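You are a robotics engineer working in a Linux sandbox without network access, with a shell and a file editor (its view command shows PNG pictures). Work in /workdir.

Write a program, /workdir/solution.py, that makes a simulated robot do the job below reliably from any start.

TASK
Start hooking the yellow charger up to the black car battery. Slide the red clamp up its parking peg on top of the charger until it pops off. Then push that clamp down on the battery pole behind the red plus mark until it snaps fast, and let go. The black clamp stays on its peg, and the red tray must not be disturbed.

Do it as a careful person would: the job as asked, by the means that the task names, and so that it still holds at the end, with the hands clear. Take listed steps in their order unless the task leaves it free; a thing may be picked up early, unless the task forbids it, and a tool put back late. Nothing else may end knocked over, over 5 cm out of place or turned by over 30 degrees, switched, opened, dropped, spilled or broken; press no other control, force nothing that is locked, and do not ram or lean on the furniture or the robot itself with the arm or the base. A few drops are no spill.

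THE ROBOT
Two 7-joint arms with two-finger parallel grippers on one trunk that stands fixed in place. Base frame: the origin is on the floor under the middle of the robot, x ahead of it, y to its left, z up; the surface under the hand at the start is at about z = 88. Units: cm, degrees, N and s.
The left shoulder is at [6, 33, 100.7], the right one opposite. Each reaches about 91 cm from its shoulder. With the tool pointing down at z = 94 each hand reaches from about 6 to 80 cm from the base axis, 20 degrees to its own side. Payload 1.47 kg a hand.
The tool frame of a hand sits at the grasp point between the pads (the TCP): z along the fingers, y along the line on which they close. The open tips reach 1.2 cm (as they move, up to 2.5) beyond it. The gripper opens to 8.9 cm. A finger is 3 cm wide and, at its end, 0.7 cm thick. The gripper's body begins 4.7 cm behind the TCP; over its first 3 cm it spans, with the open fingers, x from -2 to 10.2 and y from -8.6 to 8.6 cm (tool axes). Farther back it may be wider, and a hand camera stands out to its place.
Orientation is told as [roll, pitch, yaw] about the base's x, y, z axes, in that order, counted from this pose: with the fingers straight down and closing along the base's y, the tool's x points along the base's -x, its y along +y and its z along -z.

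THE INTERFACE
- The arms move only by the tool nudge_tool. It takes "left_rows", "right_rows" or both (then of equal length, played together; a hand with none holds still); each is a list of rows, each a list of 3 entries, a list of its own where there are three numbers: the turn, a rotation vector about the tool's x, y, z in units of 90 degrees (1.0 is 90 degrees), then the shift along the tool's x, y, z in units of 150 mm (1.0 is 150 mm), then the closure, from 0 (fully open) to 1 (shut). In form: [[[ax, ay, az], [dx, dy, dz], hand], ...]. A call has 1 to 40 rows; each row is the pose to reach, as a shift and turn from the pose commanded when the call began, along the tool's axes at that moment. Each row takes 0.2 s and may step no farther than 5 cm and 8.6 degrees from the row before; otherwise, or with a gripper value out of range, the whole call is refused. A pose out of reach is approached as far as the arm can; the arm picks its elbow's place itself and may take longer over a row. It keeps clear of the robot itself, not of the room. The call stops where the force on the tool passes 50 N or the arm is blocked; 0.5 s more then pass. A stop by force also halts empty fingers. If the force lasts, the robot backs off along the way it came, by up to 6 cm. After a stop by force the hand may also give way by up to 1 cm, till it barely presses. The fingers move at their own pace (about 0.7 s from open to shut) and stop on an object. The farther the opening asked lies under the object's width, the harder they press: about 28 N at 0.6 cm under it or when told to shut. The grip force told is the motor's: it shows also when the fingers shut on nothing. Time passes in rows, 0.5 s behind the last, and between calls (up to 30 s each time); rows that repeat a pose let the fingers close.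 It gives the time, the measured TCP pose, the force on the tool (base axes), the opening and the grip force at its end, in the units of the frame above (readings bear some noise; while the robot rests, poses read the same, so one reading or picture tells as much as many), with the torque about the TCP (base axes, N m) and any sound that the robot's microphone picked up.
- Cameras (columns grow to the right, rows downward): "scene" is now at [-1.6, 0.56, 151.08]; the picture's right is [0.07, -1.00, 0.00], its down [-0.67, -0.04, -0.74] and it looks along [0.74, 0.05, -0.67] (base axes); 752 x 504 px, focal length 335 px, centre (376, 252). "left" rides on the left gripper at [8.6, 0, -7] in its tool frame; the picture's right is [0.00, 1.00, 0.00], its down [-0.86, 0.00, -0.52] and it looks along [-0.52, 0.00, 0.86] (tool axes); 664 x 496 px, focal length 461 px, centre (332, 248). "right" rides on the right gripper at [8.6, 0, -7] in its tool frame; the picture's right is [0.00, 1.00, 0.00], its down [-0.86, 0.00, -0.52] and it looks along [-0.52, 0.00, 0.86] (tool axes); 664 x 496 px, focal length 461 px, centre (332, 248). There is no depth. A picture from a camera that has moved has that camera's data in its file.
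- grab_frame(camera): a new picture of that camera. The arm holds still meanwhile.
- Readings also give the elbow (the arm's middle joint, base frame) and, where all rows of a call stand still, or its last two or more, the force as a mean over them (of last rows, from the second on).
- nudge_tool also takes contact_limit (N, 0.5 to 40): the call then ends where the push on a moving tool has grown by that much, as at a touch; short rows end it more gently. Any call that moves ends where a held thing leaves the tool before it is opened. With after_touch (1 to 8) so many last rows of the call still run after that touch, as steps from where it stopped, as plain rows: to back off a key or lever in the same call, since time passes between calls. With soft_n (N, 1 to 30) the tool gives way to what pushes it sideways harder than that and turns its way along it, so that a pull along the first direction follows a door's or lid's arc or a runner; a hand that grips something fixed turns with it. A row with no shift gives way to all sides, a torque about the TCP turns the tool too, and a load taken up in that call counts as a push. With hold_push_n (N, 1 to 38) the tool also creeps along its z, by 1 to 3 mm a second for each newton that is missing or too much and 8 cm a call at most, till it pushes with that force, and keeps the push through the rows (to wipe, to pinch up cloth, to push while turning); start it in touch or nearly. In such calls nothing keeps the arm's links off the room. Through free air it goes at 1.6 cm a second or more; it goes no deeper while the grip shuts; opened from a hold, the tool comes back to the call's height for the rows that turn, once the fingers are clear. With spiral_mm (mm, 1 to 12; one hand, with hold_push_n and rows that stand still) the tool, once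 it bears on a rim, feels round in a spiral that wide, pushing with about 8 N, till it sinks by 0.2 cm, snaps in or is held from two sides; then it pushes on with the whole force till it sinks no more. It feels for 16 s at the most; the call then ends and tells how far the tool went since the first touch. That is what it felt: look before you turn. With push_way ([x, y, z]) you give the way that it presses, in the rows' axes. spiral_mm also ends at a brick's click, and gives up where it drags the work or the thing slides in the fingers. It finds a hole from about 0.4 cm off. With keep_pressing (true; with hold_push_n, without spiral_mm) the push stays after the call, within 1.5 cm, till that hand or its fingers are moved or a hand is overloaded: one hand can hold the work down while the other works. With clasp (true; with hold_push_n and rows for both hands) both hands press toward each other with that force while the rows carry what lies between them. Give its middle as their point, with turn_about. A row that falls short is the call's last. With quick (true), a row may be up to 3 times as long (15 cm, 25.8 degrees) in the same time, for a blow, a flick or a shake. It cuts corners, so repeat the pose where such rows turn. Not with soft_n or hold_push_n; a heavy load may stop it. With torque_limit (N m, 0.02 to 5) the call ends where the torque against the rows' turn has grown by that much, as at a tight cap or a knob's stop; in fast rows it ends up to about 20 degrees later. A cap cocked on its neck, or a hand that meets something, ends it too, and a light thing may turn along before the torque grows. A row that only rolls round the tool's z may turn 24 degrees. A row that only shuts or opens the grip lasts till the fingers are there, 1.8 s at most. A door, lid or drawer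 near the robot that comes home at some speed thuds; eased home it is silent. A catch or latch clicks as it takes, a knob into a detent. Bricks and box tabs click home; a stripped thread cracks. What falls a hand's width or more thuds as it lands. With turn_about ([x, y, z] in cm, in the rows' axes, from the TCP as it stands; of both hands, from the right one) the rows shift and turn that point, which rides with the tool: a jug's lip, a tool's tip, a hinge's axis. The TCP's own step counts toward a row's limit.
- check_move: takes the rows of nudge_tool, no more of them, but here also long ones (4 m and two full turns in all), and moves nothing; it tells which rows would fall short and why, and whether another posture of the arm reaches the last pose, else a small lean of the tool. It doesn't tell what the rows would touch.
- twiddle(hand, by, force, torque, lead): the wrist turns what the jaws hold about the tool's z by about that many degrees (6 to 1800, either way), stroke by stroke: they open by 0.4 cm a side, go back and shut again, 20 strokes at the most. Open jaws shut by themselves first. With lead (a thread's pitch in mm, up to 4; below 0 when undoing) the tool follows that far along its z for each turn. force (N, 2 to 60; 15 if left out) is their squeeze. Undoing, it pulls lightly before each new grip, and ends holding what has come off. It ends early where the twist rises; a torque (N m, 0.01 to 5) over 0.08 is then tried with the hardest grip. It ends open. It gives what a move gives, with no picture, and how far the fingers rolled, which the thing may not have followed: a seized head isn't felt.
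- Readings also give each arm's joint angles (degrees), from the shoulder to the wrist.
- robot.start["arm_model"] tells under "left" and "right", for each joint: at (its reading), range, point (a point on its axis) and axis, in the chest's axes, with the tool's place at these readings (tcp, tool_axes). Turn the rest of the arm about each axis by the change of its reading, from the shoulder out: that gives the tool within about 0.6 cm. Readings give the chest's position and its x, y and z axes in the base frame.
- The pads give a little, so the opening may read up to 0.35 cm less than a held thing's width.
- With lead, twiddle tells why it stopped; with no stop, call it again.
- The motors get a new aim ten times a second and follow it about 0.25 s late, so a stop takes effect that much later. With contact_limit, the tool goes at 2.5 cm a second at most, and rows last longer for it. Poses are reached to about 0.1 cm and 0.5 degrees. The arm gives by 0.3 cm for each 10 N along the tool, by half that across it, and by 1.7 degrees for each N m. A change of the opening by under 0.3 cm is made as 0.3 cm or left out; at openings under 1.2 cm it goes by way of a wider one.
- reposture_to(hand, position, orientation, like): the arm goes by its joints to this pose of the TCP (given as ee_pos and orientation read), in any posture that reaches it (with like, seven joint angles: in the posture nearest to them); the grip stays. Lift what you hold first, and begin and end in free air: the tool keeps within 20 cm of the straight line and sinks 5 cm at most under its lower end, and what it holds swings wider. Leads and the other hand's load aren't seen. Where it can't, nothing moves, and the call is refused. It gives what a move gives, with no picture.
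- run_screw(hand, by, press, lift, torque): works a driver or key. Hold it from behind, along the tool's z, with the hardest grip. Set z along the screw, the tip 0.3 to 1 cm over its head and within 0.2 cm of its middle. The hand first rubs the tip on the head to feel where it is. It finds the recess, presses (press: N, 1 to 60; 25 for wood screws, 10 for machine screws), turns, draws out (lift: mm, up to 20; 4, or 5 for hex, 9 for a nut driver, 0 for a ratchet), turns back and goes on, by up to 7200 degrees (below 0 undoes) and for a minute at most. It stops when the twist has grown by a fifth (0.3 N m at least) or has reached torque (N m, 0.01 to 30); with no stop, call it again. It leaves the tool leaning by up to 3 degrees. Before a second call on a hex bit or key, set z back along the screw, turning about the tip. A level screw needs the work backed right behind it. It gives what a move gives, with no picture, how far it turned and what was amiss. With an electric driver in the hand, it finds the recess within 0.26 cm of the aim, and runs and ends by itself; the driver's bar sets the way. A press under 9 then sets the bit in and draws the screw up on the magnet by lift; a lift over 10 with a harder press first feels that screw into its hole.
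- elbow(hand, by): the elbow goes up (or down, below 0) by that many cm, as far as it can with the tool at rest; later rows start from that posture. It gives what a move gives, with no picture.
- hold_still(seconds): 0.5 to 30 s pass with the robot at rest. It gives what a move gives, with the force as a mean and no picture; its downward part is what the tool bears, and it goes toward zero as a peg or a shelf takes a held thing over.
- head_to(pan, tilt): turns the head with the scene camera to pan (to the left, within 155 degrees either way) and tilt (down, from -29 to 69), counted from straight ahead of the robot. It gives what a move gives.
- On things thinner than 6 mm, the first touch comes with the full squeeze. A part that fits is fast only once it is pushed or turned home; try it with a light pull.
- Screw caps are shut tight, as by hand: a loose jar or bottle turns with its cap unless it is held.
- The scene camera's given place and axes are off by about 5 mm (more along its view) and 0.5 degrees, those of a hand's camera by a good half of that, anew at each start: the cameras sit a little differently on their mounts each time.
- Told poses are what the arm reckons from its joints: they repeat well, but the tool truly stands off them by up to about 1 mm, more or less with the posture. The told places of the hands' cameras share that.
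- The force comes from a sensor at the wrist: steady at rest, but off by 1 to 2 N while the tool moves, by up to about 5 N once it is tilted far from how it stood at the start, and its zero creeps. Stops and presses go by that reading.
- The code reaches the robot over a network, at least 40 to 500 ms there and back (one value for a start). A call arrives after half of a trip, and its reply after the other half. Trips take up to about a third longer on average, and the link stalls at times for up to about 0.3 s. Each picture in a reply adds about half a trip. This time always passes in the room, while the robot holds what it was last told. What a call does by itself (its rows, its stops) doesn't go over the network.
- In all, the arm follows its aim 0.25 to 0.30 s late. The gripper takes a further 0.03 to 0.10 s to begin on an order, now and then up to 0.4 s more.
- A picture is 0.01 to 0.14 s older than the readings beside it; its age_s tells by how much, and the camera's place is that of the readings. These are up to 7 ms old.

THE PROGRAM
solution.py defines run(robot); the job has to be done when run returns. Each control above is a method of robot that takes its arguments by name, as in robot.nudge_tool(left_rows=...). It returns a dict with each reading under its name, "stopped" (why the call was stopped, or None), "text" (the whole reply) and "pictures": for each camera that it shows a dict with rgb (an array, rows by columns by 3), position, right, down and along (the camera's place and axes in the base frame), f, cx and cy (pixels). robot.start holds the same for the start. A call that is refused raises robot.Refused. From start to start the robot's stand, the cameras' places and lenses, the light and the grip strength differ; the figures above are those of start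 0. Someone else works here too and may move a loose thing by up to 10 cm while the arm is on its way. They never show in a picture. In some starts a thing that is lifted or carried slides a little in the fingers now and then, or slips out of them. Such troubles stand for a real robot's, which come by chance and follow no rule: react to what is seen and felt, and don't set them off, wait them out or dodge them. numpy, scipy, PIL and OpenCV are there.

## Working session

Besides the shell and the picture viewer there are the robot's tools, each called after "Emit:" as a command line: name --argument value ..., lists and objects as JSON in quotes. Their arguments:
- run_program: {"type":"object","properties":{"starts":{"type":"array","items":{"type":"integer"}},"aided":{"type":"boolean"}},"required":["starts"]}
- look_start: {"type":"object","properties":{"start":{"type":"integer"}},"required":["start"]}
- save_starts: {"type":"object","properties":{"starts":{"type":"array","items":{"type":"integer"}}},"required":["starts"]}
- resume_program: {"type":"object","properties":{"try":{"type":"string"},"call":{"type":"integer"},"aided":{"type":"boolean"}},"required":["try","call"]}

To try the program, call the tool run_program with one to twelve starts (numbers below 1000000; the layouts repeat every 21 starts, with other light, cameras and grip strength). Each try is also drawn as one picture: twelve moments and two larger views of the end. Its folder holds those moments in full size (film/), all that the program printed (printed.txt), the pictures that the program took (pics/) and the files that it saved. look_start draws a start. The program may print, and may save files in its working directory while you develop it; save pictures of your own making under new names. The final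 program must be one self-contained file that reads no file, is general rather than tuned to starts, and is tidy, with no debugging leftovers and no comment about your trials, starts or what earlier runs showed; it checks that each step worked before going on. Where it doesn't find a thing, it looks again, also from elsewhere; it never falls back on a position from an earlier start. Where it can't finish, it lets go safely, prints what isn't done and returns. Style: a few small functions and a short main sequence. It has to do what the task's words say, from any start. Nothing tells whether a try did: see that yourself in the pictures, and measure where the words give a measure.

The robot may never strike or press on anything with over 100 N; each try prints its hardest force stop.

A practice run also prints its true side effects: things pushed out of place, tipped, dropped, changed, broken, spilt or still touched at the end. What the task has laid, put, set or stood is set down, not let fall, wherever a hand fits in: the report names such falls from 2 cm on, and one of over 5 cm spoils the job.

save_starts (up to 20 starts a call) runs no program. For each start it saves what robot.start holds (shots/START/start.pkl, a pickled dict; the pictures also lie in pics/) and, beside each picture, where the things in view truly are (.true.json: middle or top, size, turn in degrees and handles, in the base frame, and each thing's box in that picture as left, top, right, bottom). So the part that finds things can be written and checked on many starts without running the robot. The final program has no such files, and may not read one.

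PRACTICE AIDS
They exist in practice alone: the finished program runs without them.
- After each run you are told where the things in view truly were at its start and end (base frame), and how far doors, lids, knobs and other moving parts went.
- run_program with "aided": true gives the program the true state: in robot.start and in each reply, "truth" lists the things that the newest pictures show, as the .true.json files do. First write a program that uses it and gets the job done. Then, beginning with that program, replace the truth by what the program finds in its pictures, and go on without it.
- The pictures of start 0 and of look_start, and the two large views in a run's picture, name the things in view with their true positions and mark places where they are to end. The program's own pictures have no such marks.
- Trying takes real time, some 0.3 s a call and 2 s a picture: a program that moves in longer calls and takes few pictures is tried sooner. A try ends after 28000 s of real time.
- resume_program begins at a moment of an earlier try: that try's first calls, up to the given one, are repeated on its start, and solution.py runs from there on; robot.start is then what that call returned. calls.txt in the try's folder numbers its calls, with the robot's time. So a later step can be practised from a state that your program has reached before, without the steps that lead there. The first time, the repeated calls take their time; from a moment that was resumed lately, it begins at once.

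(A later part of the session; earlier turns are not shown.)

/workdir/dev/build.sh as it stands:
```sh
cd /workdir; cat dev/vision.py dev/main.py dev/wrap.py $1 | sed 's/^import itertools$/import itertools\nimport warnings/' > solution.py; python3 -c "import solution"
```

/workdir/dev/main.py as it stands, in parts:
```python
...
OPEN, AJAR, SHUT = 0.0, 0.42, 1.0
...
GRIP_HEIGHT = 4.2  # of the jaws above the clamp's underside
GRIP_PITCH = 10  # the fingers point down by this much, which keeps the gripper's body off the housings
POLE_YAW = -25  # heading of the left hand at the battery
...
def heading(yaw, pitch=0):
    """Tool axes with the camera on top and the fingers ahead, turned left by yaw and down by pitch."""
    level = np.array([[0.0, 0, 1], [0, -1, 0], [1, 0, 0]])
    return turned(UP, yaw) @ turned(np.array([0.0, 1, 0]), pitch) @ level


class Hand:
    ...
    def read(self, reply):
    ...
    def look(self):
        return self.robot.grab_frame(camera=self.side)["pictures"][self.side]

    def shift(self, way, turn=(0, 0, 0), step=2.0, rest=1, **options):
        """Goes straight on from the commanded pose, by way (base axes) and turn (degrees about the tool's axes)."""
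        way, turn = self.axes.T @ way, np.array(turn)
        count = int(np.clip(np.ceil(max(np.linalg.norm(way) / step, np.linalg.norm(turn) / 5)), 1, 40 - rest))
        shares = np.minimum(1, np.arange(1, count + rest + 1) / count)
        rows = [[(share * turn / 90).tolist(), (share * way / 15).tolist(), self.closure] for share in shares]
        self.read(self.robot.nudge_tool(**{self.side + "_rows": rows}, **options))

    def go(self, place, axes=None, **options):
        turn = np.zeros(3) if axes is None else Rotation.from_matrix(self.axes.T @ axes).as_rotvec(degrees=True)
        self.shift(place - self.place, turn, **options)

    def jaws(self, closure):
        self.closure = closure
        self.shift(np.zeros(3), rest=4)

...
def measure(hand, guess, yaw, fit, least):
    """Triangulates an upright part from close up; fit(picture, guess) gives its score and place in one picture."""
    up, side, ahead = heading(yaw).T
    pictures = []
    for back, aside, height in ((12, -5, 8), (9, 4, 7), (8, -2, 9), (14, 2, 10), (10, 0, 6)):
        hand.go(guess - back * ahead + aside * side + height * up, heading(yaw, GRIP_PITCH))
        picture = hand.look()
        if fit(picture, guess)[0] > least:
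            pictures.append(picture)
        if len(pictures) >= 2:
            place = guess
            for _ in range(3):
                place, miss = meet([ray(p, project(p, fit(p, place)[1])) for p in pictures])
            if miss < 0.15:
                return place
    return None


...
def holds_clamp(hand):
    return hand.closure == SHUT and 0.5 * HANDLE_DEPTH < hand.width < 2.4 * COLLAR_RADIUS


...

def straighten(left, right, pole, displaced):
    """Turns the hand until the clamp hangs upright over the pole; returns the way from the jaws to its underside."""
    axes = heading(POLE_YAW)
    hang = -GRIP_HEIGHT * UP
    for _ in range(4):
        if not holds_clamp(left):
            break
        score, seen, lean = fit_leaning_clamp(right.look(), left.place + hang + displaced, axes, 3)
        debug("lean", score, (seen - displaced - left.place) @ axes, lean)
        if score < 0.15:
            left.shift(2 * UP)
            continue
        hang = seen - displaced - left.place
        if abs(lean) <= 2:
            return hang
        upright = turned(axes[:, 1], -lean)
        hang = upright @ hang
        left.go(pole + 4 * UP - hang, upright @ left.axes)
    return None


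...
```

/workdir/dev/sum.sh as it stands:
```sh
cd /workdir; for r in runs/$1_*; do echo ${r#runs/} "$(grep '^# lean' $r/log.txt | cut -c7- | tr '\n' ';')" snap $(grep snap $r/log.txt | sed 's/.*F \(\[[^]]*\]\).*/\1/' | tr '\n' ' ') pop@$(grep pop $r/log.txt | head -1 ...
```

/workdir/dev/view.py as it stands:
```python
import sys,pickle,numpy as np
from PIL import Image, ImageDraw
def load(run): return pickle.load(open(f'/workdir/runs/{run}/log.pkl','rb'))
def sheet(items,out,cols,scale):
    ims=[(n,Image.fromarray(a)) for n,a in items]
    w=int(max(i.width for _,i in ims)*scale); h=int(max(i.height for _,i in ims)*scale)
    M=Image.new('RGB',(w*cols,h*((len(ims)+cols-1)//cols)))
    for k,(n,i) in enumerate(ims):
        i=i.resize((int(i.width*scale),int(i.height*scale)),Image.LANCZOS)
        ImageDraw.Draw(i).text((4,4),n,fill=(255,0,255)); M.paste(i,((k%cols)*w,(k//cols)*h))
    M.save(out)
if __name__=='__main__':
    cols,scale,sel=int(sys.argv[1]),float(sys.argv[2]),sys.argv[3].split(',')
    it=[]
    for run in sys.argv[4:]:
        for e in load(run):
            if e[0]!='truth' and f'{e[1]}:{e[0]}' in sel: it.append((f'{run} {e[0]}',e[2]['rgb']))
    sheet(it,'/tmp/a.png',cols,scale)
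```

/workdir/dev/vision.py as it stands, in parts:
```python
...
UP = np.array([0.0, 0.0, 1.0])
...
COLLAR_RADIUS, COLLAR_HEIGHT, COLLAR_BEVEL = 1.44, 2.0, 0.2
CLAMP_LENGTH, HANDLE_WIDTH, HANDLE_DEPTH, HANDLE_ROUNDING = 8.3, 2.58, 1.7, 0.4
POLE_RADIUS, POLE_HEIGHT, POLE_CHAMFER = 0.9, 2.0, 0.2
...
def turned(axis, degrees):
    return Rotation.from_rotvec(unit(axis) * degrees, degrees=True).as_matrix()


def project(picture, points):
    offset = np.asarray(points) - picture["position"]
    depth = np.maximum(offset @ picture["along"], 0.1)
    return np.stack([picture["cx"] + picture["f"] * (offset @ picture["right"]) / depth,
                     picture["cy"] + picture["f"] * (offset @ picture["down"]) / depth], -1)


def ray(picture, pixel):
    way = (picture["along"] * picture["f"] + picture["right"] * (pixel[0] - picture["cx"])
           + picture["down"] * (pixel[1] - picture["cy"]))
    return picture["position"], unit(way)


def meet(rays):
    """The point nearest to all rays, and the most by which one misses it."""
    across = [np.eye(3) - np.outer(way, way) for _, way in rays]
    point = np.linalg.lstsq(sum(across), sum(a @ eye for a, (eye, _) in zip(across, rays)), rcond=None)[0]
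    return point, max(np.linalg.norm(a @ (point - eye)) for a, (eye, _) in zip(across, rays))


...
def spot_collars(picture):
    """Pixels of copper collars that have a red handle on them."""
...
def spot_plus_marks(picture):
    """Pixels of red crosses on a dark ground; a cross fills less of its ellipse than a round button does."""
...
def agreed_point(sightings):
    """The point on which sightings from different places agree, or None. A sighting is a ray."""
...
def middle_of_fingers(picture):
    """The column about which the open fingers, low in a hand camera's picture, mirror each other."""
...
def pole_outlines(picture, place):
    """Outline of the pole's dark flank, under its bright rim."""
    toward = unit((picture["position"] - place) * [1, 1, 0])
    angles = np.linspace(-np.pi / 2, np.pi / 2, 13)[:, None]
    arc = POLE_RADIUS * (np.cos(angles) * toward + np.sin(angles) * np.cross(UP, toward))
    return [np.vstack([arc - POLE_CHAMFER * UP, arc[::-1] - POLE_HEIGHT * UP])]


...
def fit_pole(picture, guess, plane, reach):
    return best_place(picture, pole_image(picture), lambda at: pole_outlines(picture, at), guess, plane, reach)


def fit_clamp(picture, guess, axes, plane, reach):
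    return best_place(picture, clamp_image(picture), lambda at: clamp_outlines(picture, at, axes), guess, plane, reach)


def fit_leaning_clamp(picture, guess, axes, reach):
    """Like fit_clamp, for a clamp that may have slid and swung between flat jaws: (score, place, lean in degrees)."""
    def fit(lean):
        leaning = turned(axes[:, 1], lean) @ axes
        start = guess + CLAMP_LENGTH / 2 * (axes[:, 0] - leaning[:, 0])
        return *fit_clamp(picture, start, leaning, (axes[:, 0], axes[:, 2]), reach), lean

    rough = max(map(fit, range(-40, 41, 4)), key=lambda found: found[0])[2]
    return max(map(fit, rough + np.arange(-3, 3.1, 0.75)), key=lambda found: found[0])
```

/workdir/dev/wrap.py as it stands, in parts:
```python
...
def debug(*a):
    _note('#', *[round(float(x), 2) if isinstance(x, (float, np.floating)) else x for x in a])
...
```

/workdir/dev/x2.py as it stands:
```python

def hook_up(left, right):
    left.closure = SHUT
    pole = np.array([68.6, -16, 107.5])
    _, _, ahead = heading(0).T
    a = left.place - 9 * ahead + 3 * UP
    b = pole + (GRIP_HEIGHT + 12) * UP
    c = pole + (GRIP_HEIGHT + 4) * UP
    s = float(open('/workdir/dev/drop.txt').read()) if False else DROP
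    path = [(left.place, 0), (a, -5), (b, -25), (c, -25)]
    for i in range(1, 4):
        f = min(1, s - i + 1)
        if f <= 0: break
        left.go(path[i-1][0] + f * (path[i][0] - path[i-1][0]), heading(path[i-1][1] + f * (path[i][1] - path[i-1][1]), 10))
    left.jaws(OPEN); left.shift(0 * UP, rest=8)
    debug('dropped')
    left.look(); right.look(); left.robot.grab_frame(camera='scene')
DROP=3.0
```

Emit:
run_program --starts '[45,46,47,48,49,50,51,52,53,54,55,56]'

```text
start 45: the program ran to its end; ended at 85 s after 47 calls; force stops 0; side effects: none; picture: runs/024_start45/film.png
truly, at the start (base frame, cm): plus clamp peg middle [79.6, 12.0, 108.0], turned -90.0 degrees; battery plus pole middle [68.6, -21.0, 106.5], turned -90.0 degrees; minus clamp middle [79.6, 4.0, 113.3], turned -90.0 degrees; parts tray middle [42.6, 32.0, 89.5], turned -86.0 degrees; chamber air valve middle [59.0, 60.4, 101.8], turned to -0.0 degrees (shut 0.0, open 90.0)
truly, at the end (base frame, cm): plus clamp peg middle [79.6, 12.0, 108.0], turned -90.0 degrees; battery plus pole middle [68.6, -21.0, 106.5], turned -90.0 degrees; minus clamp middle [79.6, 4.0, 113.3], turned -90.0 degrees; parts tray middle [42.6, 32.0, 89.5], turned -86.0 degrees; plus lead middle [67.7, -18.5, 109.5]; plus clamp middle [68.6, -21.0, 111.8], turned -115.0 degrees; minus lead middle [82.1, -8.1, 112.9]; load test key middle [67.7, 6.0, 94.2], slid to -0.0 (shut 0.0, open 0.4); charger mode switch middle [68.0, 24.0, 97.5], turned to 0.0 degrees (shut 0.0, open 120.0); spray can middle [80.3, -33.4, 157.7], turned -90.0 degrees
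truly, parts that move: chamber air valve turns from 0 (shut) to 90 (open) degrees: -0 at the start, -0 to -0 on the way, -0 at the end; charger mode switch turns from 0 (shut) to 120 (open) degrees: 0 at the start, 0 to 0 on the way, 0 at the end; load test key slides from 0 (shut) to 4 (open) mm: -0 at the start, -0 to -0 on the way, -0 at the end
The red clamp is fast on the plus pole.

start 46: the program ran to its end; ended at 100 s after 50 calls; force stops 0; side effects: none; picture: runs/024_start46/film.png
truly, at the start (base frame, cm): battery plus pole middle [73.6, -16.0, 106.5], turned -90.0 degrees; minus clamp middle [84.6, 9.0, 113.3], turned -90.0 degrees; parts tray middle [47.6, 37.0, 89.5], turned -86.0 degrees
truly, at the end (base frame, cm): plus clamp peg middle [84.6, 17.0, 108.0], turned -90.0 degrees; battery plus pole middle [73.6, -16.0, 106.5], turned -90.0 degrees; minus clamp middle [84.6, 9.0, 113.3], turned -90.0 degrees; parts tray middle [47.6, 37.0, 89.5], turned -86.0 degrees; plus lead middle [72.7, -13.5, 109.5]; plus clamp middle [73.6, -16.0, 111.8], turned -115.0 degrees; minus lead middle [87.1, -3.1, 112.9]; charger mode switch middle [73.0, 29.0, 97.5], turned to 0.0 degrees (shut 0.0, open 120.0); spray can middle [85.9, -37.3, 157.7], turned -86.0 degrees; spray can middle [85.9, -45.5, 157.7], turned -93.0 degrees; spray can middle [85.4, -28.4, 157.7], turned -90.0 degrees
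truly, parts that move: charger mode switch turns from 0 (shut) to 120 (open) degrees: 0 at the start, 0 to 0 on the way, 0 at the end; load test key slides from 0 (shut) to 4 (open) mm: -0 at the start, -0 to -0 on the way, -0 at the end
The red clamp is fast on the plus pole.

start 47: the program ran to its end; ended at 94 s after 47 calls; force stops 0; side effects: none; picture: runs/024_start47/film.png
truly, at the start (base frame, cm): plus clamp peg middle [79.6, 17.0, 108.0], turned -90.0 degrees; battery plus pole middle [68.6, -16.0, 106.5], turned -90.0 degrees; minus clamp middle [79.6, 9.0, 113.3], turned -90.0 degrees; parts tray middle [42.6, 37.0, 89.5], turned -86.0 degrees
truly, at the end (base frame, cm): plus clamp peg middle [79.6, 17.0, 108.0], turned -90.0 degrees; battery plus pole middle [68.6, -16.0, 106.5], turned -90.0 degrees; minus clamp middle [79.6, 9.0, 113.3], turned -90.0 degrees; parts tray middle [42.6, 37.0, 89.5], turned -86.0 degrees; plus lead middle [67.7, -13.5, 109.7]; plus clamp middle [68.6, -16.0, 111.8], turned -114.0 degrees; minus lead middle [82.1, -3.1, 112.9]; load test key middle [67.7, 11.0, 94.2], slid to -0.0 (shut 0.0, open 0.4); charger mode switch middle [68.0, 29.0, 97.5], turned to 0.0 degrees (shut 0.0, open 120.0)
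truly, parts that move: charger mode switch turns from 0 (shut) to 120 (open) degrees: 0 at the start, 0 to 0 on the way, 0 at the end; load test key slides from 0 (shut) to 4 (open) mm: -0 at the start, -0 to -0 on the way, -0 at the end; ignition key slides from 0 (shut) to 4 (open) mm: -0 at the start, -0 to -0 on the way, -0 at the end
The red clamp is fast on the plus pole.

start 48: the program ran to its end; ended at 24 s after 16 calls; force stops 0; side effects: none; picture: runs/024_start48/film.png
truly, at the start (base frame, cm): plus clamp peg middle [79.6, 12.0, 108.0], turned -90.0 degrees; battery plus pole middle [68.6, -21.0, 106.5], turned -90.0 degrees; minus clamp middle [79.6, 4.0, 113.3], turned -90.0 degrees; parts tray middle [42.6, 32.0, 89.5], turned -86.0 degrees
truly, at the end (base frame, cm): plus clamp peg middle [79.6, 12.0, 108.0], turned -90.0 degrees; battery plus pole middle [68.6, -21.0, 106.5], turned -90.0 degrees; minus clamp middle [79.6, 4.0, 113.3], turned -90.0 degrees; parts tray middle [42.6, 32.0, 89.5], turned -86.0 degrees; plus lead middle [75.4, -2.9, 113.0]; minus lead middle [82.1, -8.1, 112.9]; load test key middle [67.7, 6.0, 94.2], slid to -0.0 (shut 0.0, open 0.4); plus clamp middle [79.6, 12.0, 113.3], turned -90.0 degrees
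truly, parts that move: charger mode switch turns from 0 (shut) to 120 (open) degrees: 0 at the start, 0 to 0 on the way, 0 at the end; load test key slides from 0 (shut) to 4 (open) mm: -0 at the start, -0 to -0 on the way, -0 at the end; ignition key slides from 0 (shut) to 4 (open) mm: -0 at the start, -0 to -0 on the way, -0 at the end; chamber air valve turns from 0 (shut) to 90 (open) degrees: -0 at the start, -0 to -0 on the way, -0 at the end; spark chamber hood turns from 0 (shut) to 88 (open) degrees: -0 at the start, -0 to -0 on the way, -0 at the end
Not done: no pole was found behind the plus mark

start 49: the program ran to its end; ended at 96 s after 50 calls; force stops 0; side effects: none; picture: runs/024_start49/film.png
truly, at the start (base frame, cm): battery plus pole middle [73.6, -16.0, 106.5], turned -90.0 degrees; minus clamp middle [84.6, 9.0, 113.3], turned -90.0 degrees; parts tray middle [47.6, 37.0, 89.5], turned -86.0 degrees
truly, at the end (base frame, cm): plus clamp peg middle [84.6, 17.0, 108.0], turned -90.0 degrees; battery plus pole middle [73.6, -16.0, 106.5], turned -90.0 degrees; minus clamp middle [84.6, 9.0, 113.3], turned -90.0 degrees; parts tray middle [47.6, 37.0, 89.5], turned -86.0 degrees; plus lead middle [72.7, -13.5, 109.7]; plus clamp middle [73.6, -16.0, 111.8], turned -115.0 degrees; minus lead middle [87.1, -3.1, 112.9]; load test key middle [72.7, 11.0, 94.2], slid to -0.0 (shut 0.0, open 0.4); charger mode switch middle [73.0, 29.0, 97.5], turned to 0.0 degrees (shut 0.0, open 120.0); spray can middle [85.9, -37.3, 157.7], turned -86.0 degrees; spray can middle [85.3, -28.4, 157.7], turned -90.0 degrees; spark plug box middle [82.4, 22.5, 151.5], turned -91.0 degrees
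truly, parts that move: charger mode switch turns from 0 (shut) to 120 (open) degrees: 0 at the start, 0 to 0 on the way, 0 at the end; load test key slides from 0 (shut) to 4 (open) mm: -0 at the start, -0 to -0 on the way, -0 at the end
The red clamp is fast on the plus pole.

start 50: the program ran to its end; ended at 93 s after 49 calls; force stops 0; side effects: none; picture: runs/024_start50/film.png
truly, at the start (base frame, cm): plus clamp peg middle [79.6, 17.0, 108.0], turned -90.0 degrees; battery plus pole middle [68.6, -16.0, 106.5], turned -90.0 degrees; minus clamp middle [79.6, 9.0, 113.3], turned -90.0 degrees; parts tray middle [42.6, 37.0, 89.5], turned -86.0 degrees
truly, at the end (base frame, cm): plus clamp peg middle [79.6, 17.0, 108.0], turned -90.0 degrees; battery plus pole middle [68.6, -16.0, 106.5], turned -90.0 degrees; minus clamp middle [79.6, 9.0, 113.3], turned -90.0 degrees; parts tray middle [42.6, 37.0, 89.5], turned -86.0 degrees; plus lead middle [67.7, -13.5, 109.5]; plus clamp middle [68.6, -16.0, 111.8], turned -115.0 degrees; minus lead middle [82.1, -3.1, 112.9]; load test key middle [67.7, 11.0, 94.2], slid to -0.0 (shut 0.0, open 0.4); charger mode switch middle [68.0, 29.0, 97.5], turned to 0.0 degrees (shut 0.0, open 120.0); spray can middle [80.9, -37.3, 157.7], turned -86.0 degrees; spray can middle [80.9, -45.5, 157.7], turned -93.0 degrees; spray can middle [80.4, -28.4, 157.7], turned -90.0 degrees; spark plug box middle [77.4, 22.5, 151.5], turned -91.0 degrees
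truly, parts that move: charger mode switch turns from 0 (shut) to 120 (open) degrees: 0 at the start, 0 to 0 on the way, 0 at the end; load test key slides from 0 (shut) to 4 (open) mm: -0 at the start, -0 to -0 on the way, -0 at the end
The red clamp is fast on the plus pole.

start 51: the program ran to its end; ended at 93 s after 48 calls; force stops 0; side effects: none; picture: runs/024_start51/film.png
truly, at the start (base frame, cm): plus clamp peg middle [79.6, 12.0, 108.0], turned -90.0 degrees; battery plus pole middle [68.6, -21.0, 106.5], turned -90.0 degrees; minus clamp middle [79.6, 4.0, 113.3], turned -90.0 degrees; parts tray middle [42.6, 32.0, 89.5], turned -86.0 degrees; chamber air valve middle [59.0, 60.4, 101.8], turned to -0.0 degrees (shut 0.0, open 90.0)
truly, at the end (base frame, cm): plus clamp peg middle [79.6, 12.0, 108.0], turned -90.0 degrees; battery plus pole middle [68.6, -21.0, 106.5], turned -90.0 degrees; minus clamp middle [79.6, 4.0, 113.3], turned -90.0 degrees; parts tray middle [42.6, 32.0, 89.5], turned -86.0 degrees; plus lead middle [67.3, -18.2, 109.4]; plus clamp middle [68.6, -21.0, 111.8], turned -115.0 degrees; minus lead middle [82.1, -8.1, 112.9]; charger mode switch middle [68.0, 24.0, 97.5], turned to 0.0 degrees (shut 0.0, open 120.0)
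truly, parts that move: chamber air valve turns from 0 (shut) to 90 (open) degrees: -0 at the start, -0 to -0 on the way, -0 at the end; charger mode switch turns from 0 (shut) to 120 (open) degrees: 0 at the start, 0 to 0 on the way, 0 at the end; load test key slides from 0 (shut) to 4 (open) mm: -0 at the start, -0 to -0 on the way, -0 at the end; ignition key slides from 0 (shut) to 4 (open) mm: -0 at the start, -0 to -0 on the way, -0 at the end
The red clamp is fast on the plus pole.

start 52: the program ran to its end; ended at 87 s after 46 calls; force stops 0; side effects: none; picture: runs/024_start52/film.png
truly, at the start (base frame, cm): plus clamp peg middle [84.6, 17.0, 108.0], turned -90.0 degrees; battery plus pole middle [73.6, -16.0, 106.5], turned -90.0 degrees; minus clamp middle [84.6, 9.0, 113.3], turned -90.0 degrees; parts tray middle [47.6, 37.0, 89.5], turned -86.0 degrees
truly, at the end (base frame, cm): plus clamp peg middle [84.6, 17.0, 108.0], turned -90.0 degrees; battery plus pole middle [73.6, -16.0, 106.5], turned -90.0 degrees; minus clamp middle [84.6, 9.0, 113.3], turned -90.0 degrees; parts tray middle [47.6, 37.0, 89.5], turned -86.0 degrees; plus lead middle [72.8, -13.5, 109.5]; plus clamp middle [73.6, -16.0, 111.8], turned -114.0 degrees; minus lead middle [87.1, -3.1, 112.9]; charger mode switch middle [73.0, 29.0, 97.5], turned to 0.0 degrees (shut 0.0, open 120.0); spray can middle [85.9, -37.3, 157.7], turned -86.0 degrees; spray can middle [85.4, -28.4, 157.7], turned -90.0 degrees
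truly, parts that move: charger mode switch turns from 0 (shut) to 120 (open) degrees: 0 at the start, 0 to 0 on the way, 0 at the end; load test key slides from 0 (shut) to 4 (open) mm: -0 at the start, -0 to -0 on the way, -0 at the end
The red clamp is fast on the plus pole.

start 53: the program ran to its end; ended at 108 s after 49 calls; force stops 0; side effects: none; picture: runs/024_start53/film.png
truly, at the start (base frame, cm): plus clamp peg middle [79.6, 17.0, 108.0], turned -90.0 degrees; battery plus pole middle [68.6, -16.0, 106.5], turned -90.0 degrees; minus clamp middle [79.6, 9.0, 113.3], turned -90.0 degrees; parts tray middle [42.6, 37.0, 89.5], turned -86.0 degrees
truly, at the end (base frame, cm): plus clamp peg middle [79.6, 17.0, 108.0], turned -90.0 degrees; battery plus pole middle [68.6, -16.0, 106.5], turned -90.0 degrees; minus clamp middle [79.6, 9.0, 113.3], turned -90.0 degrees; parts tray middle [42.6, 37.0, 89.5], turned -86.0 degrees; plus lead middle [67.8, -13.5, 109.4]; plus clamp middle [68.6, -16.0, 111.8], turned -115.0 degrees; minus lead middle [82.1, -3.1, 112.9]; charger mode switch middle [68.0, 29.0, 97.5], turned to 0.0 degrees (shut 0.0, open 120.0)
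truly, parts that move: charger mode switch turns from 0 (shut) to 120 (open) degrees: 0 at the start, 0 to 0 on the way, 0 at the end; load test key slides from 0 (shut) to 4 (open) mm: -0 at the start, -0 to -0 on the way, -0 at the end; ignition key slides from 0 (shut) to 4 (open) mm: -0 at the start, -0 to -0 on the way, -0 at the end
The red clamp is fast on the plus pole.

start 54: the program ran to its end; ended at 101 s after 48 calls; force stops 0; side effects: none; picture: runs/024_start54/film.png
truly, at the start (base frame, cm): battery plus pole middle [73.6, -16.0, 106.5], turned -90.0 degrees; minus clamp middle [84.6, 9.0, 113.3], turned -90.0 degrees; parts tray middle [47.6, 37.0, 89.5], turned -86.0 degrees
truly, at the end (base frame, cm): plus clamp peg middle [84.6, 17.0, 108.0], turned -90.0 degrees; battery plus pole middle [73.6, -16.0, 106.5], turned -90.0 degrees; minus clamp middle [84.6, 9.0, 113.3], turned -90.0 degrees; parts tray middle [47.6, 37.0, 89.5], turned -86.0 degrees; plus lead middle [72.7, -13.5, 109.5]; plus clamp middle [73.6, -16.0, 111.8], turned -115.0 degrees; minus lead middle [87.1, -3.1, 112.9]; charger mode switch middle [73.0, 29.0, 97.5], turned to 0.0 degrees (shut 0.0, open 120.0); spray can middle [85.9, -45.6, 157.7], turned -93.0 degrees; spray can middle [85.9, -37.3, 157.7], turned -86.0 degrees; spray can middle [85.3, -28.4, 157.7], turned -90.0 degrees
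truly, parts that move: charger mode switch turns from 0 (shut) to 120 (open) degrees: 0 at the start, 0 to 0 on the way, 0 at the end; load test key slides from 0 (shut) to 4 (open) mm: -0 at the start, -0 to -0 on the way, -0 at the end
The red clamp is fast on the plus pole.

start 55: the program ran to its end; ended at 99 s after 49 calls; force stops 0; side effects: none; picture: runs/024_start55/film.png
truly, at the start (base frame, cm): plus clamp peg middle [79.6, 17.0, 108.0], turned -90.0 degrees; battery plus pole middle [68.6, -16.0, 106.5], turned -90.0 degrees; minus clamp middle [79.6, 9.0, 113.3], turned -90.0 degrees; parts tray middle [42.6, 37.0, 89.5], turned -86.0 degrees
truly, at the end (base frame, cm): plus clamp peg middle [79.6, 17.0, 108.0], turned -90.0 degrees; battery plus pole middle [68.6, -16.0, 106.5], turned -90.0 degrees; minus clamp middle [79.6, 9.0, 113.3], turned -90.0 degrees; parts tray middle [42.6, 37.0, 89.5], turned -86.0 degrees; plus lead middle [67.7, -13.5, 109.5]; plus clamp middle [68.6, -16.0, 111.8], turned -115.0 degrees; minus lead middle [82.1, -3.1, 112.9]; charger mode switch middle [68.0, 29.0, 97.5], turned to 0.0 degrees (shut 0.0, open 120.0); spray can middle [80.3, -28.4, 157.7], turned -90.0 degrees; spark plug box middle [77.4, 22.5, 151.5], turned -91.0 degrees
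truly, parts that move: charger mode switch turns from 0 (shut) to 120 (open) degrees: 0 at the start, 0 to 0 on the way, 0 at the end; load test key slides from 0 (shut) to 4 (open) mm: -0 at the start, -0 to -0 on the way, -0 at the end
The red clamp is fast on the plus pole.

start 56: the program ran to its end; ended at 96 s after 49 calls; force stops 0; side effects: none; picture: runs/024_start56/film.png
truly, at the start (base frame, cm): plus clamp peg middle [84.6, 17.0, 108.0], turned -90.0 degrees; battery plus pole middle [73.6, -16.0, 106.5], turned -90.0 degrees; minus clamp middle [84.6, 9.0, 113.3], turned -90.0 degrees; parts tray middle [47.6, 37.0, 89.5], turned -86.0 degrees
truly, at the end (base frame, cm): plus clamp peg middle [84.6, 17.0, 108.0], turned -90.0 degrees; battery plus pole middle [73.6, -16.0, 106.5], turned -90.0 degrees; minus clamp middle [84.6, 9.0, 113.3], turned -90.0 degrees; parts tray middle [47.6, 37.0, 89.5], turned -86.0 degrees; plus lead middle [72.8, -13.5, 109.5]; plus clamp middle [73.6, -16.0, 111.8], turned -115.0 degrees; minus lead middle [87.1, -3.1, 112.9]; load test key middle [72.7, 11.0, 94.2], slid to -0.0 (shut 0.0, open 0.4); charger mode switch middle [73.0, 29.0, 97.5], turned to 0.0 degrees (shut 0.0, open 120.0); spray can middle [85.3, -28.4, 157.7], turned -90.0 degrees
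truly, parts that move: charger mode switch turns from 0 (shut) to 120 (open) degrees: 0 at the start, 0 to 0 on the way, 0 at the end; load test key slides from 0 (shut) to 4 (open) mm: -0 at the start, -0 to -0 on the way, -0 at the end; ignition key slides from 0 (shut) to 4 (open) mm: -0 at the start, -0 to -0 on the way, -0 at the end
The red clamp is fast on the plus pole.
```

```bash
cd /workdir; sh dev/sum.sh 024
```

```text
024_start45  0.32 [-4.18  0.   -0.33] 0.75; snap [2.7, -1.4, 24.3] pop@118.89 rel [-3.0, 3.1, 1.1] stands 0.37 [ 0.36  0.   -0.06]
024_start46  0.27 [-4.04  0.   -0.32] 0.0; snap [-0.2, -1.9, 26.3] pop@118.5 rel [5.0, -7.4, 2.7] stands 0.41 [ 0.46 -0.   -0.02]
024_start47  0.28 [-4.64 -0.    0.38] 8.0; 0.31 [-4.97  0.   -0.22] 0.75; snap [3.6, -5.1, 20.9] pop@118.64 rel [0.4, -0.9, 2.7] stands 0.4 [0.46 0.   0.02]
024_start48  snap pop@ rel 
024_start49  0.32 [-4.81  0.   -0.04] 4.75; 0.33 [-4.84  0.   -0.35] 1.5; snap [2.6, -2.9, 26.5] pop@118.67 rel [-0.6, -2.0, 1.9] stands 0.4 [ 0.08  0.   -0.06]
024_start50  0.29 [-3.98  0.   -0.16] 0.0; snap [2.1, -4.0, 28.6] pop@118.94 rel [-1.0, 1.2, 0.1] stands 0.41 [ 0.5  -0.   -0.02]
024_start51  0.26 [-4.62  0.   -0.19] -0.75; snap [3.6, -0.2, 28.3] pop@117.74 rel [-1.6, 2.9, 3.3] stands 0.39 [ 0.38 -0.    0.06]
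024_start52  0.32 [-4.24 -0.   -0.18] 0.0; snap [8.5, -6.0, 17.8] pop@118.29 rel [0.6, 0.5, 0.9] stands 0.41 [0.44 0.   0.04]
024_start53  0.29 [-4.48  0.   -0.33] -0.75; snap [-2.0, 2.3, 28.0] pop@118.24 rel [-0.7, 2.9, 2.1] stands 0.4 [0.22 0.   0.04]
024_start54  0.34 [-4.28  0.   -0.19] 1.5; snap [4.5, -4.4, 24.7] pop@118.66 rel [-1.9, -1.8, 0.3] stands 0.39 [0.28 0.   0.02]
024_start55  0.3 [-4.85  0.    0.02] 4.75; 0.31 [-4.91  0.   -0.38] 0.0; snap [-1.4, -1.4, 25.0] pop@118.55 rel [-1.5, 0.7, 2.3] stands 0.41 [ 0.44 -0.   -0.04]
024_start56  0.31 [-4.46 -0.   -0.27] -0.75; snap [-2.4, 2.9, 25.5] pop@118.4 rel [0.3, 3.4, 2.1] stands 0.37 [ 0.12 -0.    0.06]
```

```bash
cd /workdir; cut -c1-110 runs/024_start48/log.txt; python3 dev/view.py 4 0.55 left:survey,right:survey,left:measure 024_start48; python3 - <<'EOF'
import sys; sys.path.insert(0,'/workdir/dev')
from vision import *
from view import load
np.set_printoptions(precision=2,suppress=True)
pole=np.array([68.6,-21,107.5]); mark=pole+[-3.9,-3,-2]
M=[]
for e in load('024_start48'):
    p=e[2]
    if e[0]=='survey':
        s=spot_plus_marks(p); M+=[ray(p,x) for x in s]
        print(e[1],'marks',s,'true',project(p,mark),'collars',spot_collars(p))
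    else:
        print(fit_pole(p,pole,(np.array([0,1.,0]),np.array([1.,0,0])),5), project(p,pole))
print(agreed_point(M))
EOF
```

```text
1 survey r 3.6 [49.97, -26.03, 124.01] F [0.2, -0.1, 0.0] w 8.89 [15.3, -0.1, -0.1] T [0.02, 0.04, 0.03] q6 14
3 survey l 8.6 [54.04, 21.97, 124.02] F [0.5, 0.6, -1.6] w 8.89 [-12.2, 0.0, 0.0] T [-0.06, -0.2, -0.13] q6 -5
5 survey l 11.2 [54.0, -3.02, 121.92] F [0.4, 0.7, -2.1] w 8.89 [-32.1, 0.0, 0.0] T [-0.18, -0.24, -0.15] q6 -
7 measure l 14.1 [59.58, -14.48, 115.83] F [0.5, 0.7, -2.0] w 8.89 [-24.9, 10.1, 0.1] T [-0.15, -0.24, -0.16] 
9 measure l 16.3 [58.58, -23.89, 114.8] F [0.5, 0.7, -1.9] w 8.89 [-24.7, 10.1, 0.1] T [-0.15, -0.22, -0.17] q
11 measure l 18.6 [62.02, -18.87, 116.77] F [0.3, 0.9, -2.0] w 8.89 [-25.1, 10.0, 0.1] T [-0.16, -0.25, -0.16]
13 measure l 21.0 [54.85, -19.93, 117.78] F [0.4, 0.7, -2.0] w 8.89 [-25.2, 9.7, -0.3] T [-0.16, -0.22, -0.15]
15 measure l 23.3 [59.24, -19.86, 113.8] F [0.6, 0.9, -1.8] w 8.89 [-25.0, 10.1, 0.1] T [-0.14, -0.2, -0.18] q
right marks [array([358.2 , 418.64])] true [358.15 416.54] collars [array([ 71.04, 212.61])]
left marks [] true [862.69 361.75] collars [array([383.28, 268.41])]
left marks [array([490.82, 340.6 ])] true [486.56 341.88] collars []
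(np.float32(0.6920972), array([ 68.42, -21.26, 107.5 ])) [373.31 301.47]
(np.float32(0.64438736), array([ 68.82, -21.24, 107.5 ])) [183.36 337.3 ]
(np.float32(0.50816965), array([ 68.54, -21.18, 107.5 ])) [313.32 379.98]
(np.float32(0.6597718), array([ 68.62, -21.3 , 107.5 ])) [246.25 300.69]
(np.float32(0.63569385), array([ 68.74, -21.38, 107.5 ])) [268.49 304.22]
[ 64.38 -24.08 105.78]
```

View /tmp/a.png

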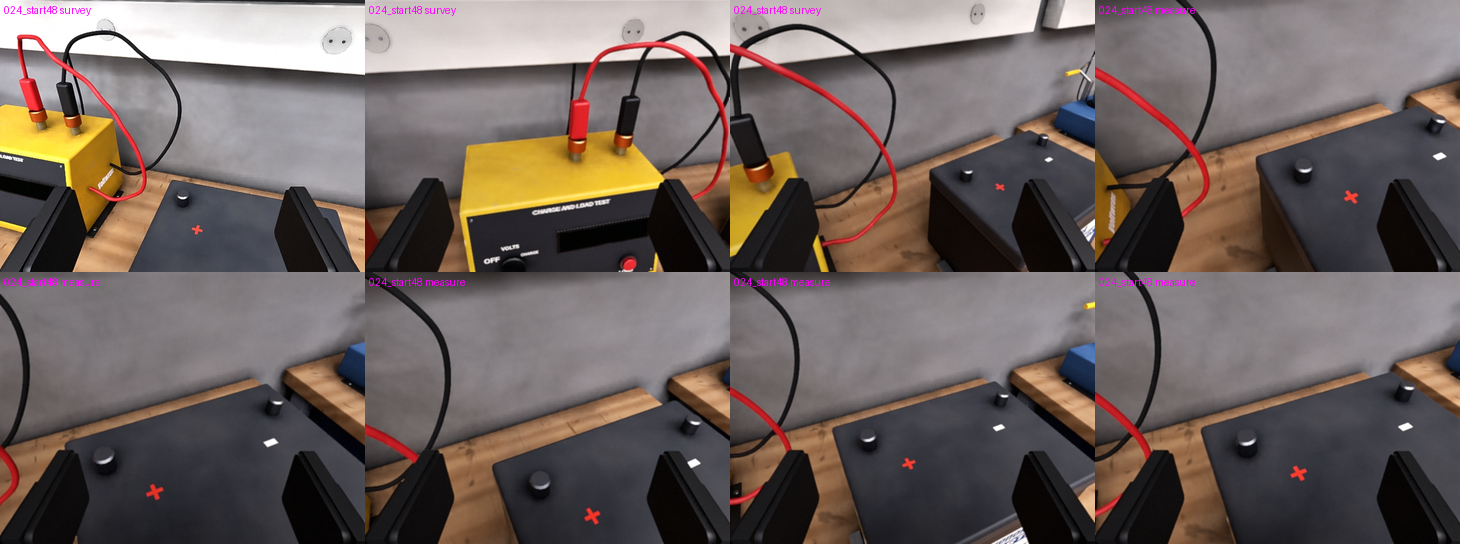

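```bash
cd /workdir; cat > dev/t_pole.py <<'EOF'
import sys,glob,os; sys.path.insert(0,'/workdir/dev')
from vision import *
from view import load, sheet
np.set_printoptions(precision=2,suppress=True,linewidth=200)
def truth(run):
    import re
    return None
pl=(np.array([0,1.,0]),np.array([1.,0,0]))
run='024_start48'
P=[e[2] for e in load(run) if e[0]=='measure']
guess=np.array([68.38,-24.08,107.78])
items=[]
for n in range(2,6):
    place=guess
    for _ in range(3):
        fits=[fit_pole(p,place,pl,5) for p in P[:n]]
        rays=[ray(p,project(p,f[1])) for p,f in zip(P,fits)]
        place,miss=meet(rays)
    print(n,place,miss,[round(float(f[0]),2) for f in fits],[np.round(project(p,f[1])-project(p,place),1) for p,f in zip(P,fits)])
for p,f in zip(P,fits):
    c=project(p,f[1]).astype(int); x0,y0=c[0]-50,c[1]-35
    im=cv2.resize((np.clip(p['rgb'][y0:y0+100,x0:x0+100]*2.0,0,255)).astype(np.uint8),None,fx=3,fy=3,interpolation=cv2.INTER_CUBIC)
    o=(project(p,f[1]+pole_outlines(p,f[1])[0])-[x0,y0]+0.5)*3
    cv2.polylines(im,[o.astype(np.int32)],True,(0,255,0),1); items.append(('',im))
sheet(items,'/tmp/a.png',5,1)
print([middle_of_fingers(p)-332 for p in P], P[0]['f'])
EOF
python3 dev/t_pole.py
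```

```text
2 [ 68.42 -21.21 107.79] 0.15534453160409875 [0.69, 0.64] [array([0.5, 3. ]), array([-0.4, -3.5])]
3 [ 68.4  -21.18 107.79] 0.17955003652600268 [0.69, 0.63, 0.51] [array([0.7, 2.6]), array([ 0.3, -4.1]), array([-0.8,  1.1])]
4 [ 68.43 -21.21 107.75] 0.16571151113348523 [0.69, 0.64, 0.51, 0.65] [array([0.7, 2.4]), array([-0.3, -3.7]), array([-1.5,  1.1]), array([ 1., -0.])]
5 [ 68.4  -21.22 107.83] 0.1691416954047237 [0.69, 0.63, 0.51, 0.65, 0.61] [array([0.1, 3.3]), array([-0.5, -3.3]), array([-1.7,  1.5]), array([0.5, 0.4]), array([ 1.5, -2.5])]
[np.float64(7.0), np.float64(7.0), np.float64(7.0), np.float64(6.5), np.float64(7.0)] 461.2
```

View /tmp/a.png

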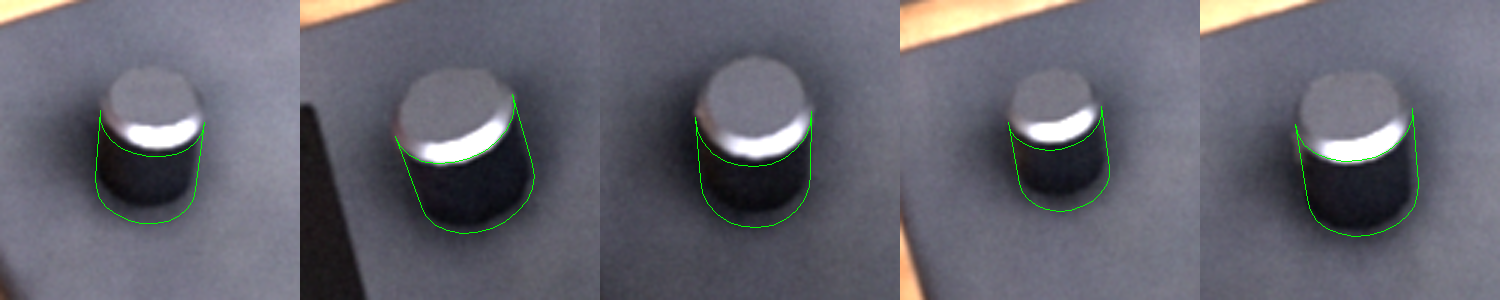

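```bash
cd /workdir; cat > dev/t_pole2.py <<'EOF'
import sys,glob,os; sys.path.insert(0,'/workdir/dev')
import vision
from vision import *
from view import load, sheet
from multiprocessing import Pool
np.set_printoptions(precision=2,suppress=True,linewidth=200)
pl=(np.array([0,1.,0]),np.array([1.,0,0]))
POLES=np.array([(68.6,-21,107.5),(73.6,-16,107.5),(68.6,-16,107.5)])
LEV=np.array([[0.0, 0, 1], [0, -1, 0], [1, 0, 0]])
def one(run):
    L=load(run); P=[e[2] for e in L if e[0]=='measure']
    sq=(middle_of_fingers(P[-1])-332)/461.2*11
    R=[e[2] for e in L if e[0]=='watch_pole']
    g=P[0]['position']; pole=POLES[np.argmin(np.linalg.norm(POLES[:,:2]-g[:2]-[13.3,-9.2],axis=1))]
    out=[]
    for H in (2.0,1.8,1.7):
        vision.POLE_HEIGHT=H
        place=pole+[0,-3,0.3]
        for _ in range(3):
            fits=[fit_pole(p,place,pl,5) for p in P[:2]]
            place,miss=meet([ray(p,project(p,f[1])) for p,f in zip(P,fits)])
        ax=turned(UP,-25)@LEV
        e=(place-sq*ax[:,1]-pole)@ax
        sr=fit_pole(R[0],place,(ax[:,0],ax[:,2]),2)[0] if R else np.nan
        out.append([*e,miss,min(f[0] for f in fits),sr])
    C=P[2:4]; cm=np.nan; cs=np.nan
    if run!='024_start48':
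        place=pole+[11,33,1.5]
        for _ in range(3):
            fits=[fit_clamp(p,place,LEV,LEV.T[:2],2.5) for p in C]
            place,cm=meet([ray(p,project(p,f[1])) for p,f in zip(C,fits)])
        cs=min(f[0] for f in fits)
    return np.array(out),cm,cs
runs=sorted(os.path.basename(r) for n in ('015','016','024') for r in glob.glob(f'runs/{n}_*'))
with Pool(4) as p: res=p.map(one,runs)
A=np.array([r[0] for r in res])
for k in range(3):
    print('mean',np.nanmean(A[:,k],0),'sd',np.nanstd(A[:,k],0),'min',np.nanmin(A[:,k],0),'max',np.nanmax(A[:,k],0))
print('clamp miss',np.sort([r[1] for r in res]),'score',np.sort([r[2] for r in res]))
EOF
python3 dev/t_pole2.py
```

```text
mean [ 0.    0.01 -0.04  0.02  0.64  0.81] sd [0.31 0.1  0.29 0.03 0.03 0.03] min [-0.88 -0.27 -0.65  0.    0.55  0.73] max [0.51 0.27 0.63 0.16 0.69 0.85]
mean [-0.11  0.02 -0.07  0.02  0.69  0.84] sd [0.31 0.1  0.29 0.02 0.03 0.03] min [-0.94 -0.24 -0.62  0.    0.58  0.76] max [0.39 0.28 0.61 0.08 0.75 0.87]
mean [-0.14  0.02 -0.07  0.02  0.69  0.83] sd [0.3  0.1  0.28 0.02 0.03 0.03] min [-0.94 -0.23 -0.52  0.    0.58  0.75] max [0.38 0.28 0.6  0.08 0.75 0.87]
clamp miss [0.   0.   0.   0.   0.   0.   0.   0.   0.   0.01 0.01 0.01 0.01 0.01 0.01 0.01 0.01 0.01 0.01 0.01 0.01 0.01 0.01 0.01 0.01 0.01 0.01 0.01 0.01 0.01 0.02 0.02 0.02 0.03 0.04  nan] score [0.45 0.46 0.47 0.47 0.47 0.47 0.47 0.47 0.47 0.47 0.47 0.47 0.47 0.47 0.47 0.48 0.48 0.48 0.48 0.48 0.48 0.48 0.48 0.48 0.48 0.48 0.48 0.48 0.48 0.48 0.48 0.49 0.49 0.49 0.49  nan]
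```

```bash
cd /workdir; python3 - <<'EOF'
s=open('dev/vision.py').read()
s=s.replace("arc[::-1] - POLE_HEIGHT * UP])]","arc[::-1] - (POLE_HEIGHT - POLE_CHAMFER) * UP])]")
s=s.replace('''def fit_leaning_clamp(picture, guess, axes, reach):
    """Like fit_clamp, for a clamp that may have slid and swung between flat jaws: (score, place, lean in degrees)."""
    def fit(lean):
        leaning = turned(axes[:, 1], lean) @ axes
''','''def fit_leaning_clamp(picture, guess, axes, twist, reach):
    """Like fit_clamp, for a clamp that may have slid and swung between flat jaws: (score, place, lean in degrees)."""
    def fit(lean):
        leaning = turned(axes[:, 1], lean) @ turned(UP, twist) @ axes
''')
open('dev/vision.py','w').write(s)
s=open('dev/main.py').read()
s=s.replace("if miss < 0.15:","if miss < 0.3:")
s=s.replace('''        score, seen, lean = fit_leaning_clamp(right.look(), left.place + hang + displaced, axes, 3)
''','''        twist = 0 if left.width > (HANDLE_WIDTH + HANDLE_DEPTH) / 2 else 90
        score, seen, lean = fit_leaning_clamp(right.look(), left.place + hang + displaced, axes, twist, 4)
''')
s=s.replace('''def straighten(''','''def spot_loose_collar(right, pole):
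    """The place of the red clamp's collar near the pole, from several sides, or None."""
    home, axes, sightings = right.place, right.axes, []
    for swing, back, height in ((72, 24, 8), (105, 24, 8), (88, 26, 14), (60, 27, 12)):
        view = heading(POLE_YAW + swing)
        right.go(pole - back * view[:, 2] + height * UP, view)
        picture = right.look()
        sightings += [ray(picture, spot) for spot in spot_collars(picture)]
        if (collar := agreed_point(sightings)) is not None:
            break
    right.go(home, axes)
    return collar


def regain(left, right, pole, mark):
    """Stands a clamp that hangs from the hand by its lead on the battery, and follows the lead down to its handle."""
    axes = heading(POLE_YAW, GRIP_PITCH)
    left.go(np.r_[left.place[:2], mark[2] + 20], step=1)
    left.go(mark + 20 * UP, axes, step=1, rest=5)
    collar = spot_loose_collar(right, pole)
    debug("hangs", collar)
    if collar is None:
        return False
    left.shift((mark - collar) * [1, 1, 0], step=0.7)
    left.shift((mark - collar + 0.5 * UP) * UP, step=0.5, contact_limit=6)
    left.jaws(OPEN)
    for share in (0.5, 1):
        collar = spot_loose_collar(right, pole)
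        debug("stands", collar)
        if collar is None:
            return False
        way = collar + (GRIP_HEIGHT - COLLAR_HEIGHT / 2) * UP - left.place
        left.shift(way * [1, 1, 0], step=0.5, contact_limit=6)
        left.shift(share * way * UP, step=0.5, contact_limit=6)
    left.jaws(SHUT)
    left.shift(6 * UP, step=1)
    return holds_clamp(left)


def straighten(''')
s=s.replace("0.5 * HANDLE_DEPTH < hand.width < 2.4 * COLLAR_RADIUS","0.8 * HANDLE_DEPTH < hand.width < 2.4 * COLLAR_RADIUS")
open('dev/main.py','w').write(s)
EOF
cat > dev/x1.py <<'EOF'

def hook_up(left, right):
    left.closure = SHUT
    pole = np.array([68.6, -16, 107.5]); mark = pole + [-3.9, -3, -2]
    _, _, ahead = heading(0).T
    a = left.place - 9 * ahead + 3 * UP
    b = pole + (GRIP_HEIGHT + 12) * UP
    c = pole + (GRIP_HEIGHT + 4) * UP
    s = DROP
    path = [(left.place, 0), (a, -5), (b, -25), (c, -25)]
    for i in range(1, 4):
        f = min(1, s - i + 1)
        if f <= 0: break
        left.go(path[i-1][0] + f * (path[i][0] - path[i-1][0]), heading(path[i-1][1] + f * (path[i][1] - path[i-1][1]), 10))
    left.read(left.robot.nudge_tool(left_rows=[[[0,0,0],[0,0,0],c] for c in [OPENTO]*4+[1]*5]))
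    debug('dropped', left.width)
    if not holds_clamp(left):
        print('regain', regain(left, right, pole, mark))
    left.go(pole + 9 * UP, heading(POLE_YAW, GRIP_PITCH))
    right.look()
EOF
cat > dev/drop.sh <<'EOF'
cd /workdir; (cat dev/x1.py; echo "DROP=$1; OPENTO=${2:-0.2}") > dev/x2.py; sh dev/build.sh dev/x2.py
EOF
sh dev/drop.sh 1.5
```

```text
(no output)
```

Emit:
resume_program --try "016_start34" --call 23

```text
start 34: the program ran to its end; ended at 96 s after 31 calls; force stops 0; side effects: booster plus lead is still touched; picture: runs/025_start34/film.png
truly, at the start (base frame, cm): battery plus pole middle [68.6, -16.0, 106.5], turned -90.0 degrees; minus clamp middle [79.6, 9.0, 113.3], turned -90.0 degrees; parts tray middle [42.6, 37.0, 89.5], turned -86.0 degrees
truly, at the end (base frame, cm): plus clamp peg middle [79.6, 17.0, 108.0], turned -90.0 degrees; battery plus pole middle [68.6, -16.0, 106.5], turned -90.0 degrees; minus clamp middle [79.6, 9.0, 113.3], turned -90.0 degrees; parts tray middle [42.6, 37.0, 89.5], turned -86.0 degrees; plus lead middle [72.6, -14.0, 107.6]; plus clamp middle [65.3, -12.2, 107.0], turned -14.0 degrees; minus lead middle [82.1, -3.1, 112.9]; load test key middle [67.7, 11.0, 94.2], slid to -0.0 (shut 0.0, open 0.4); spray can middle [80.4, -19.8, 157.7], turned -91.0 degrees; spray can middle [80.8, -11.2, 157.7], turned -92.0 degrees; spray can middle [80.4, -28.4, 157.7], turned -90.0 degrees; spray can middle [80.6, -3.1, 157.7], turned -93.0 degrees
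truly, parts that move: charger mode switch turns from 0 (shut) to 120 (open) degrees: 0 at the start, 0 to 0 on the way, 0 at the end; load test key slides from 0 (shut) to 4 (open) mm: -0 at the start, -0 to -0 on the way, -0 at the end
regain False
The red clamp is fast on the plus pole.
```

```bash
cd /workdir; grep -v spot_loose runs/025_start34/log.txt | cut -c1-85; python3 dev/view.py 4 0.55 right:spot_loose_collar,right:hook_up 025_start34
```

```text
1 hook_up l 45.4 [70.58, 17.07, 121.57] F [0.0, -0.2, -1.6] w 2.57 [-5.1, 9.9, 0.0] T
2 hook_up l 48.2 [69.66, 0.47, 122.65] F [0.0, 0.0, -1.0] w 2.57 [-15.0, 10.0, 0.0] T
3 hook_up l 51.7 [69.64, 0.45, 122.66] F [0.1, 0.0, -0.1] w 0.0 [-15.0, 9.8, -0.3] T 
# dropped 0.0
4 regain l 53.1 [69.65, 0.52, 125.54] F [-0.4, -0.3, -1.2] w 0.0 [-15.0, 9.8, -0.3] T
5 regain l 57.0 [66.18, -12.32, 125.37] F [-0.2, 0.1, -1.2] w 0.0 [-21.8, 9.7, -0.3] 
# hangs [ 62.14 -10.38 111.33]
11 regain l 64.3 [66.21, -12.35, 125.32] F [0.3, 0.1, -1.4] w 0.0 [-21.8, 9.7, -0.3] 
12 regain l 67.4 [66.21, -12.43, 119.95] F [-0.1, 0.5, -0.7] w 0.0 [-21.8, 9.7, -0.3]
13 regain l 69.7 [66.17, -12.45, 119.92] F [0.2, 0.7, -0.8] w 8.87 [-21.7, 9.7, 0.1] 
# stands [ 62.19  -8.96 105.85]
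19 regain l 78.8 [62.23, -8.87, 119.93] F [0.4, 0.1, -1.2] w 8.83 [-21.7, 9.7, 0.1] T
20 regain l 81.9 [62.24, -8.92, 114.52] F [0.3, 0.5, -0.9] w 8.87 [-21.7, 9.7, 0.1] T
# stands None
30 hook_up l 95.3 [68.61, -15.96, 116.44] F [0.1, 0.8, -1.1] w 8.83 [-25.0, 10.2, 0.0
```

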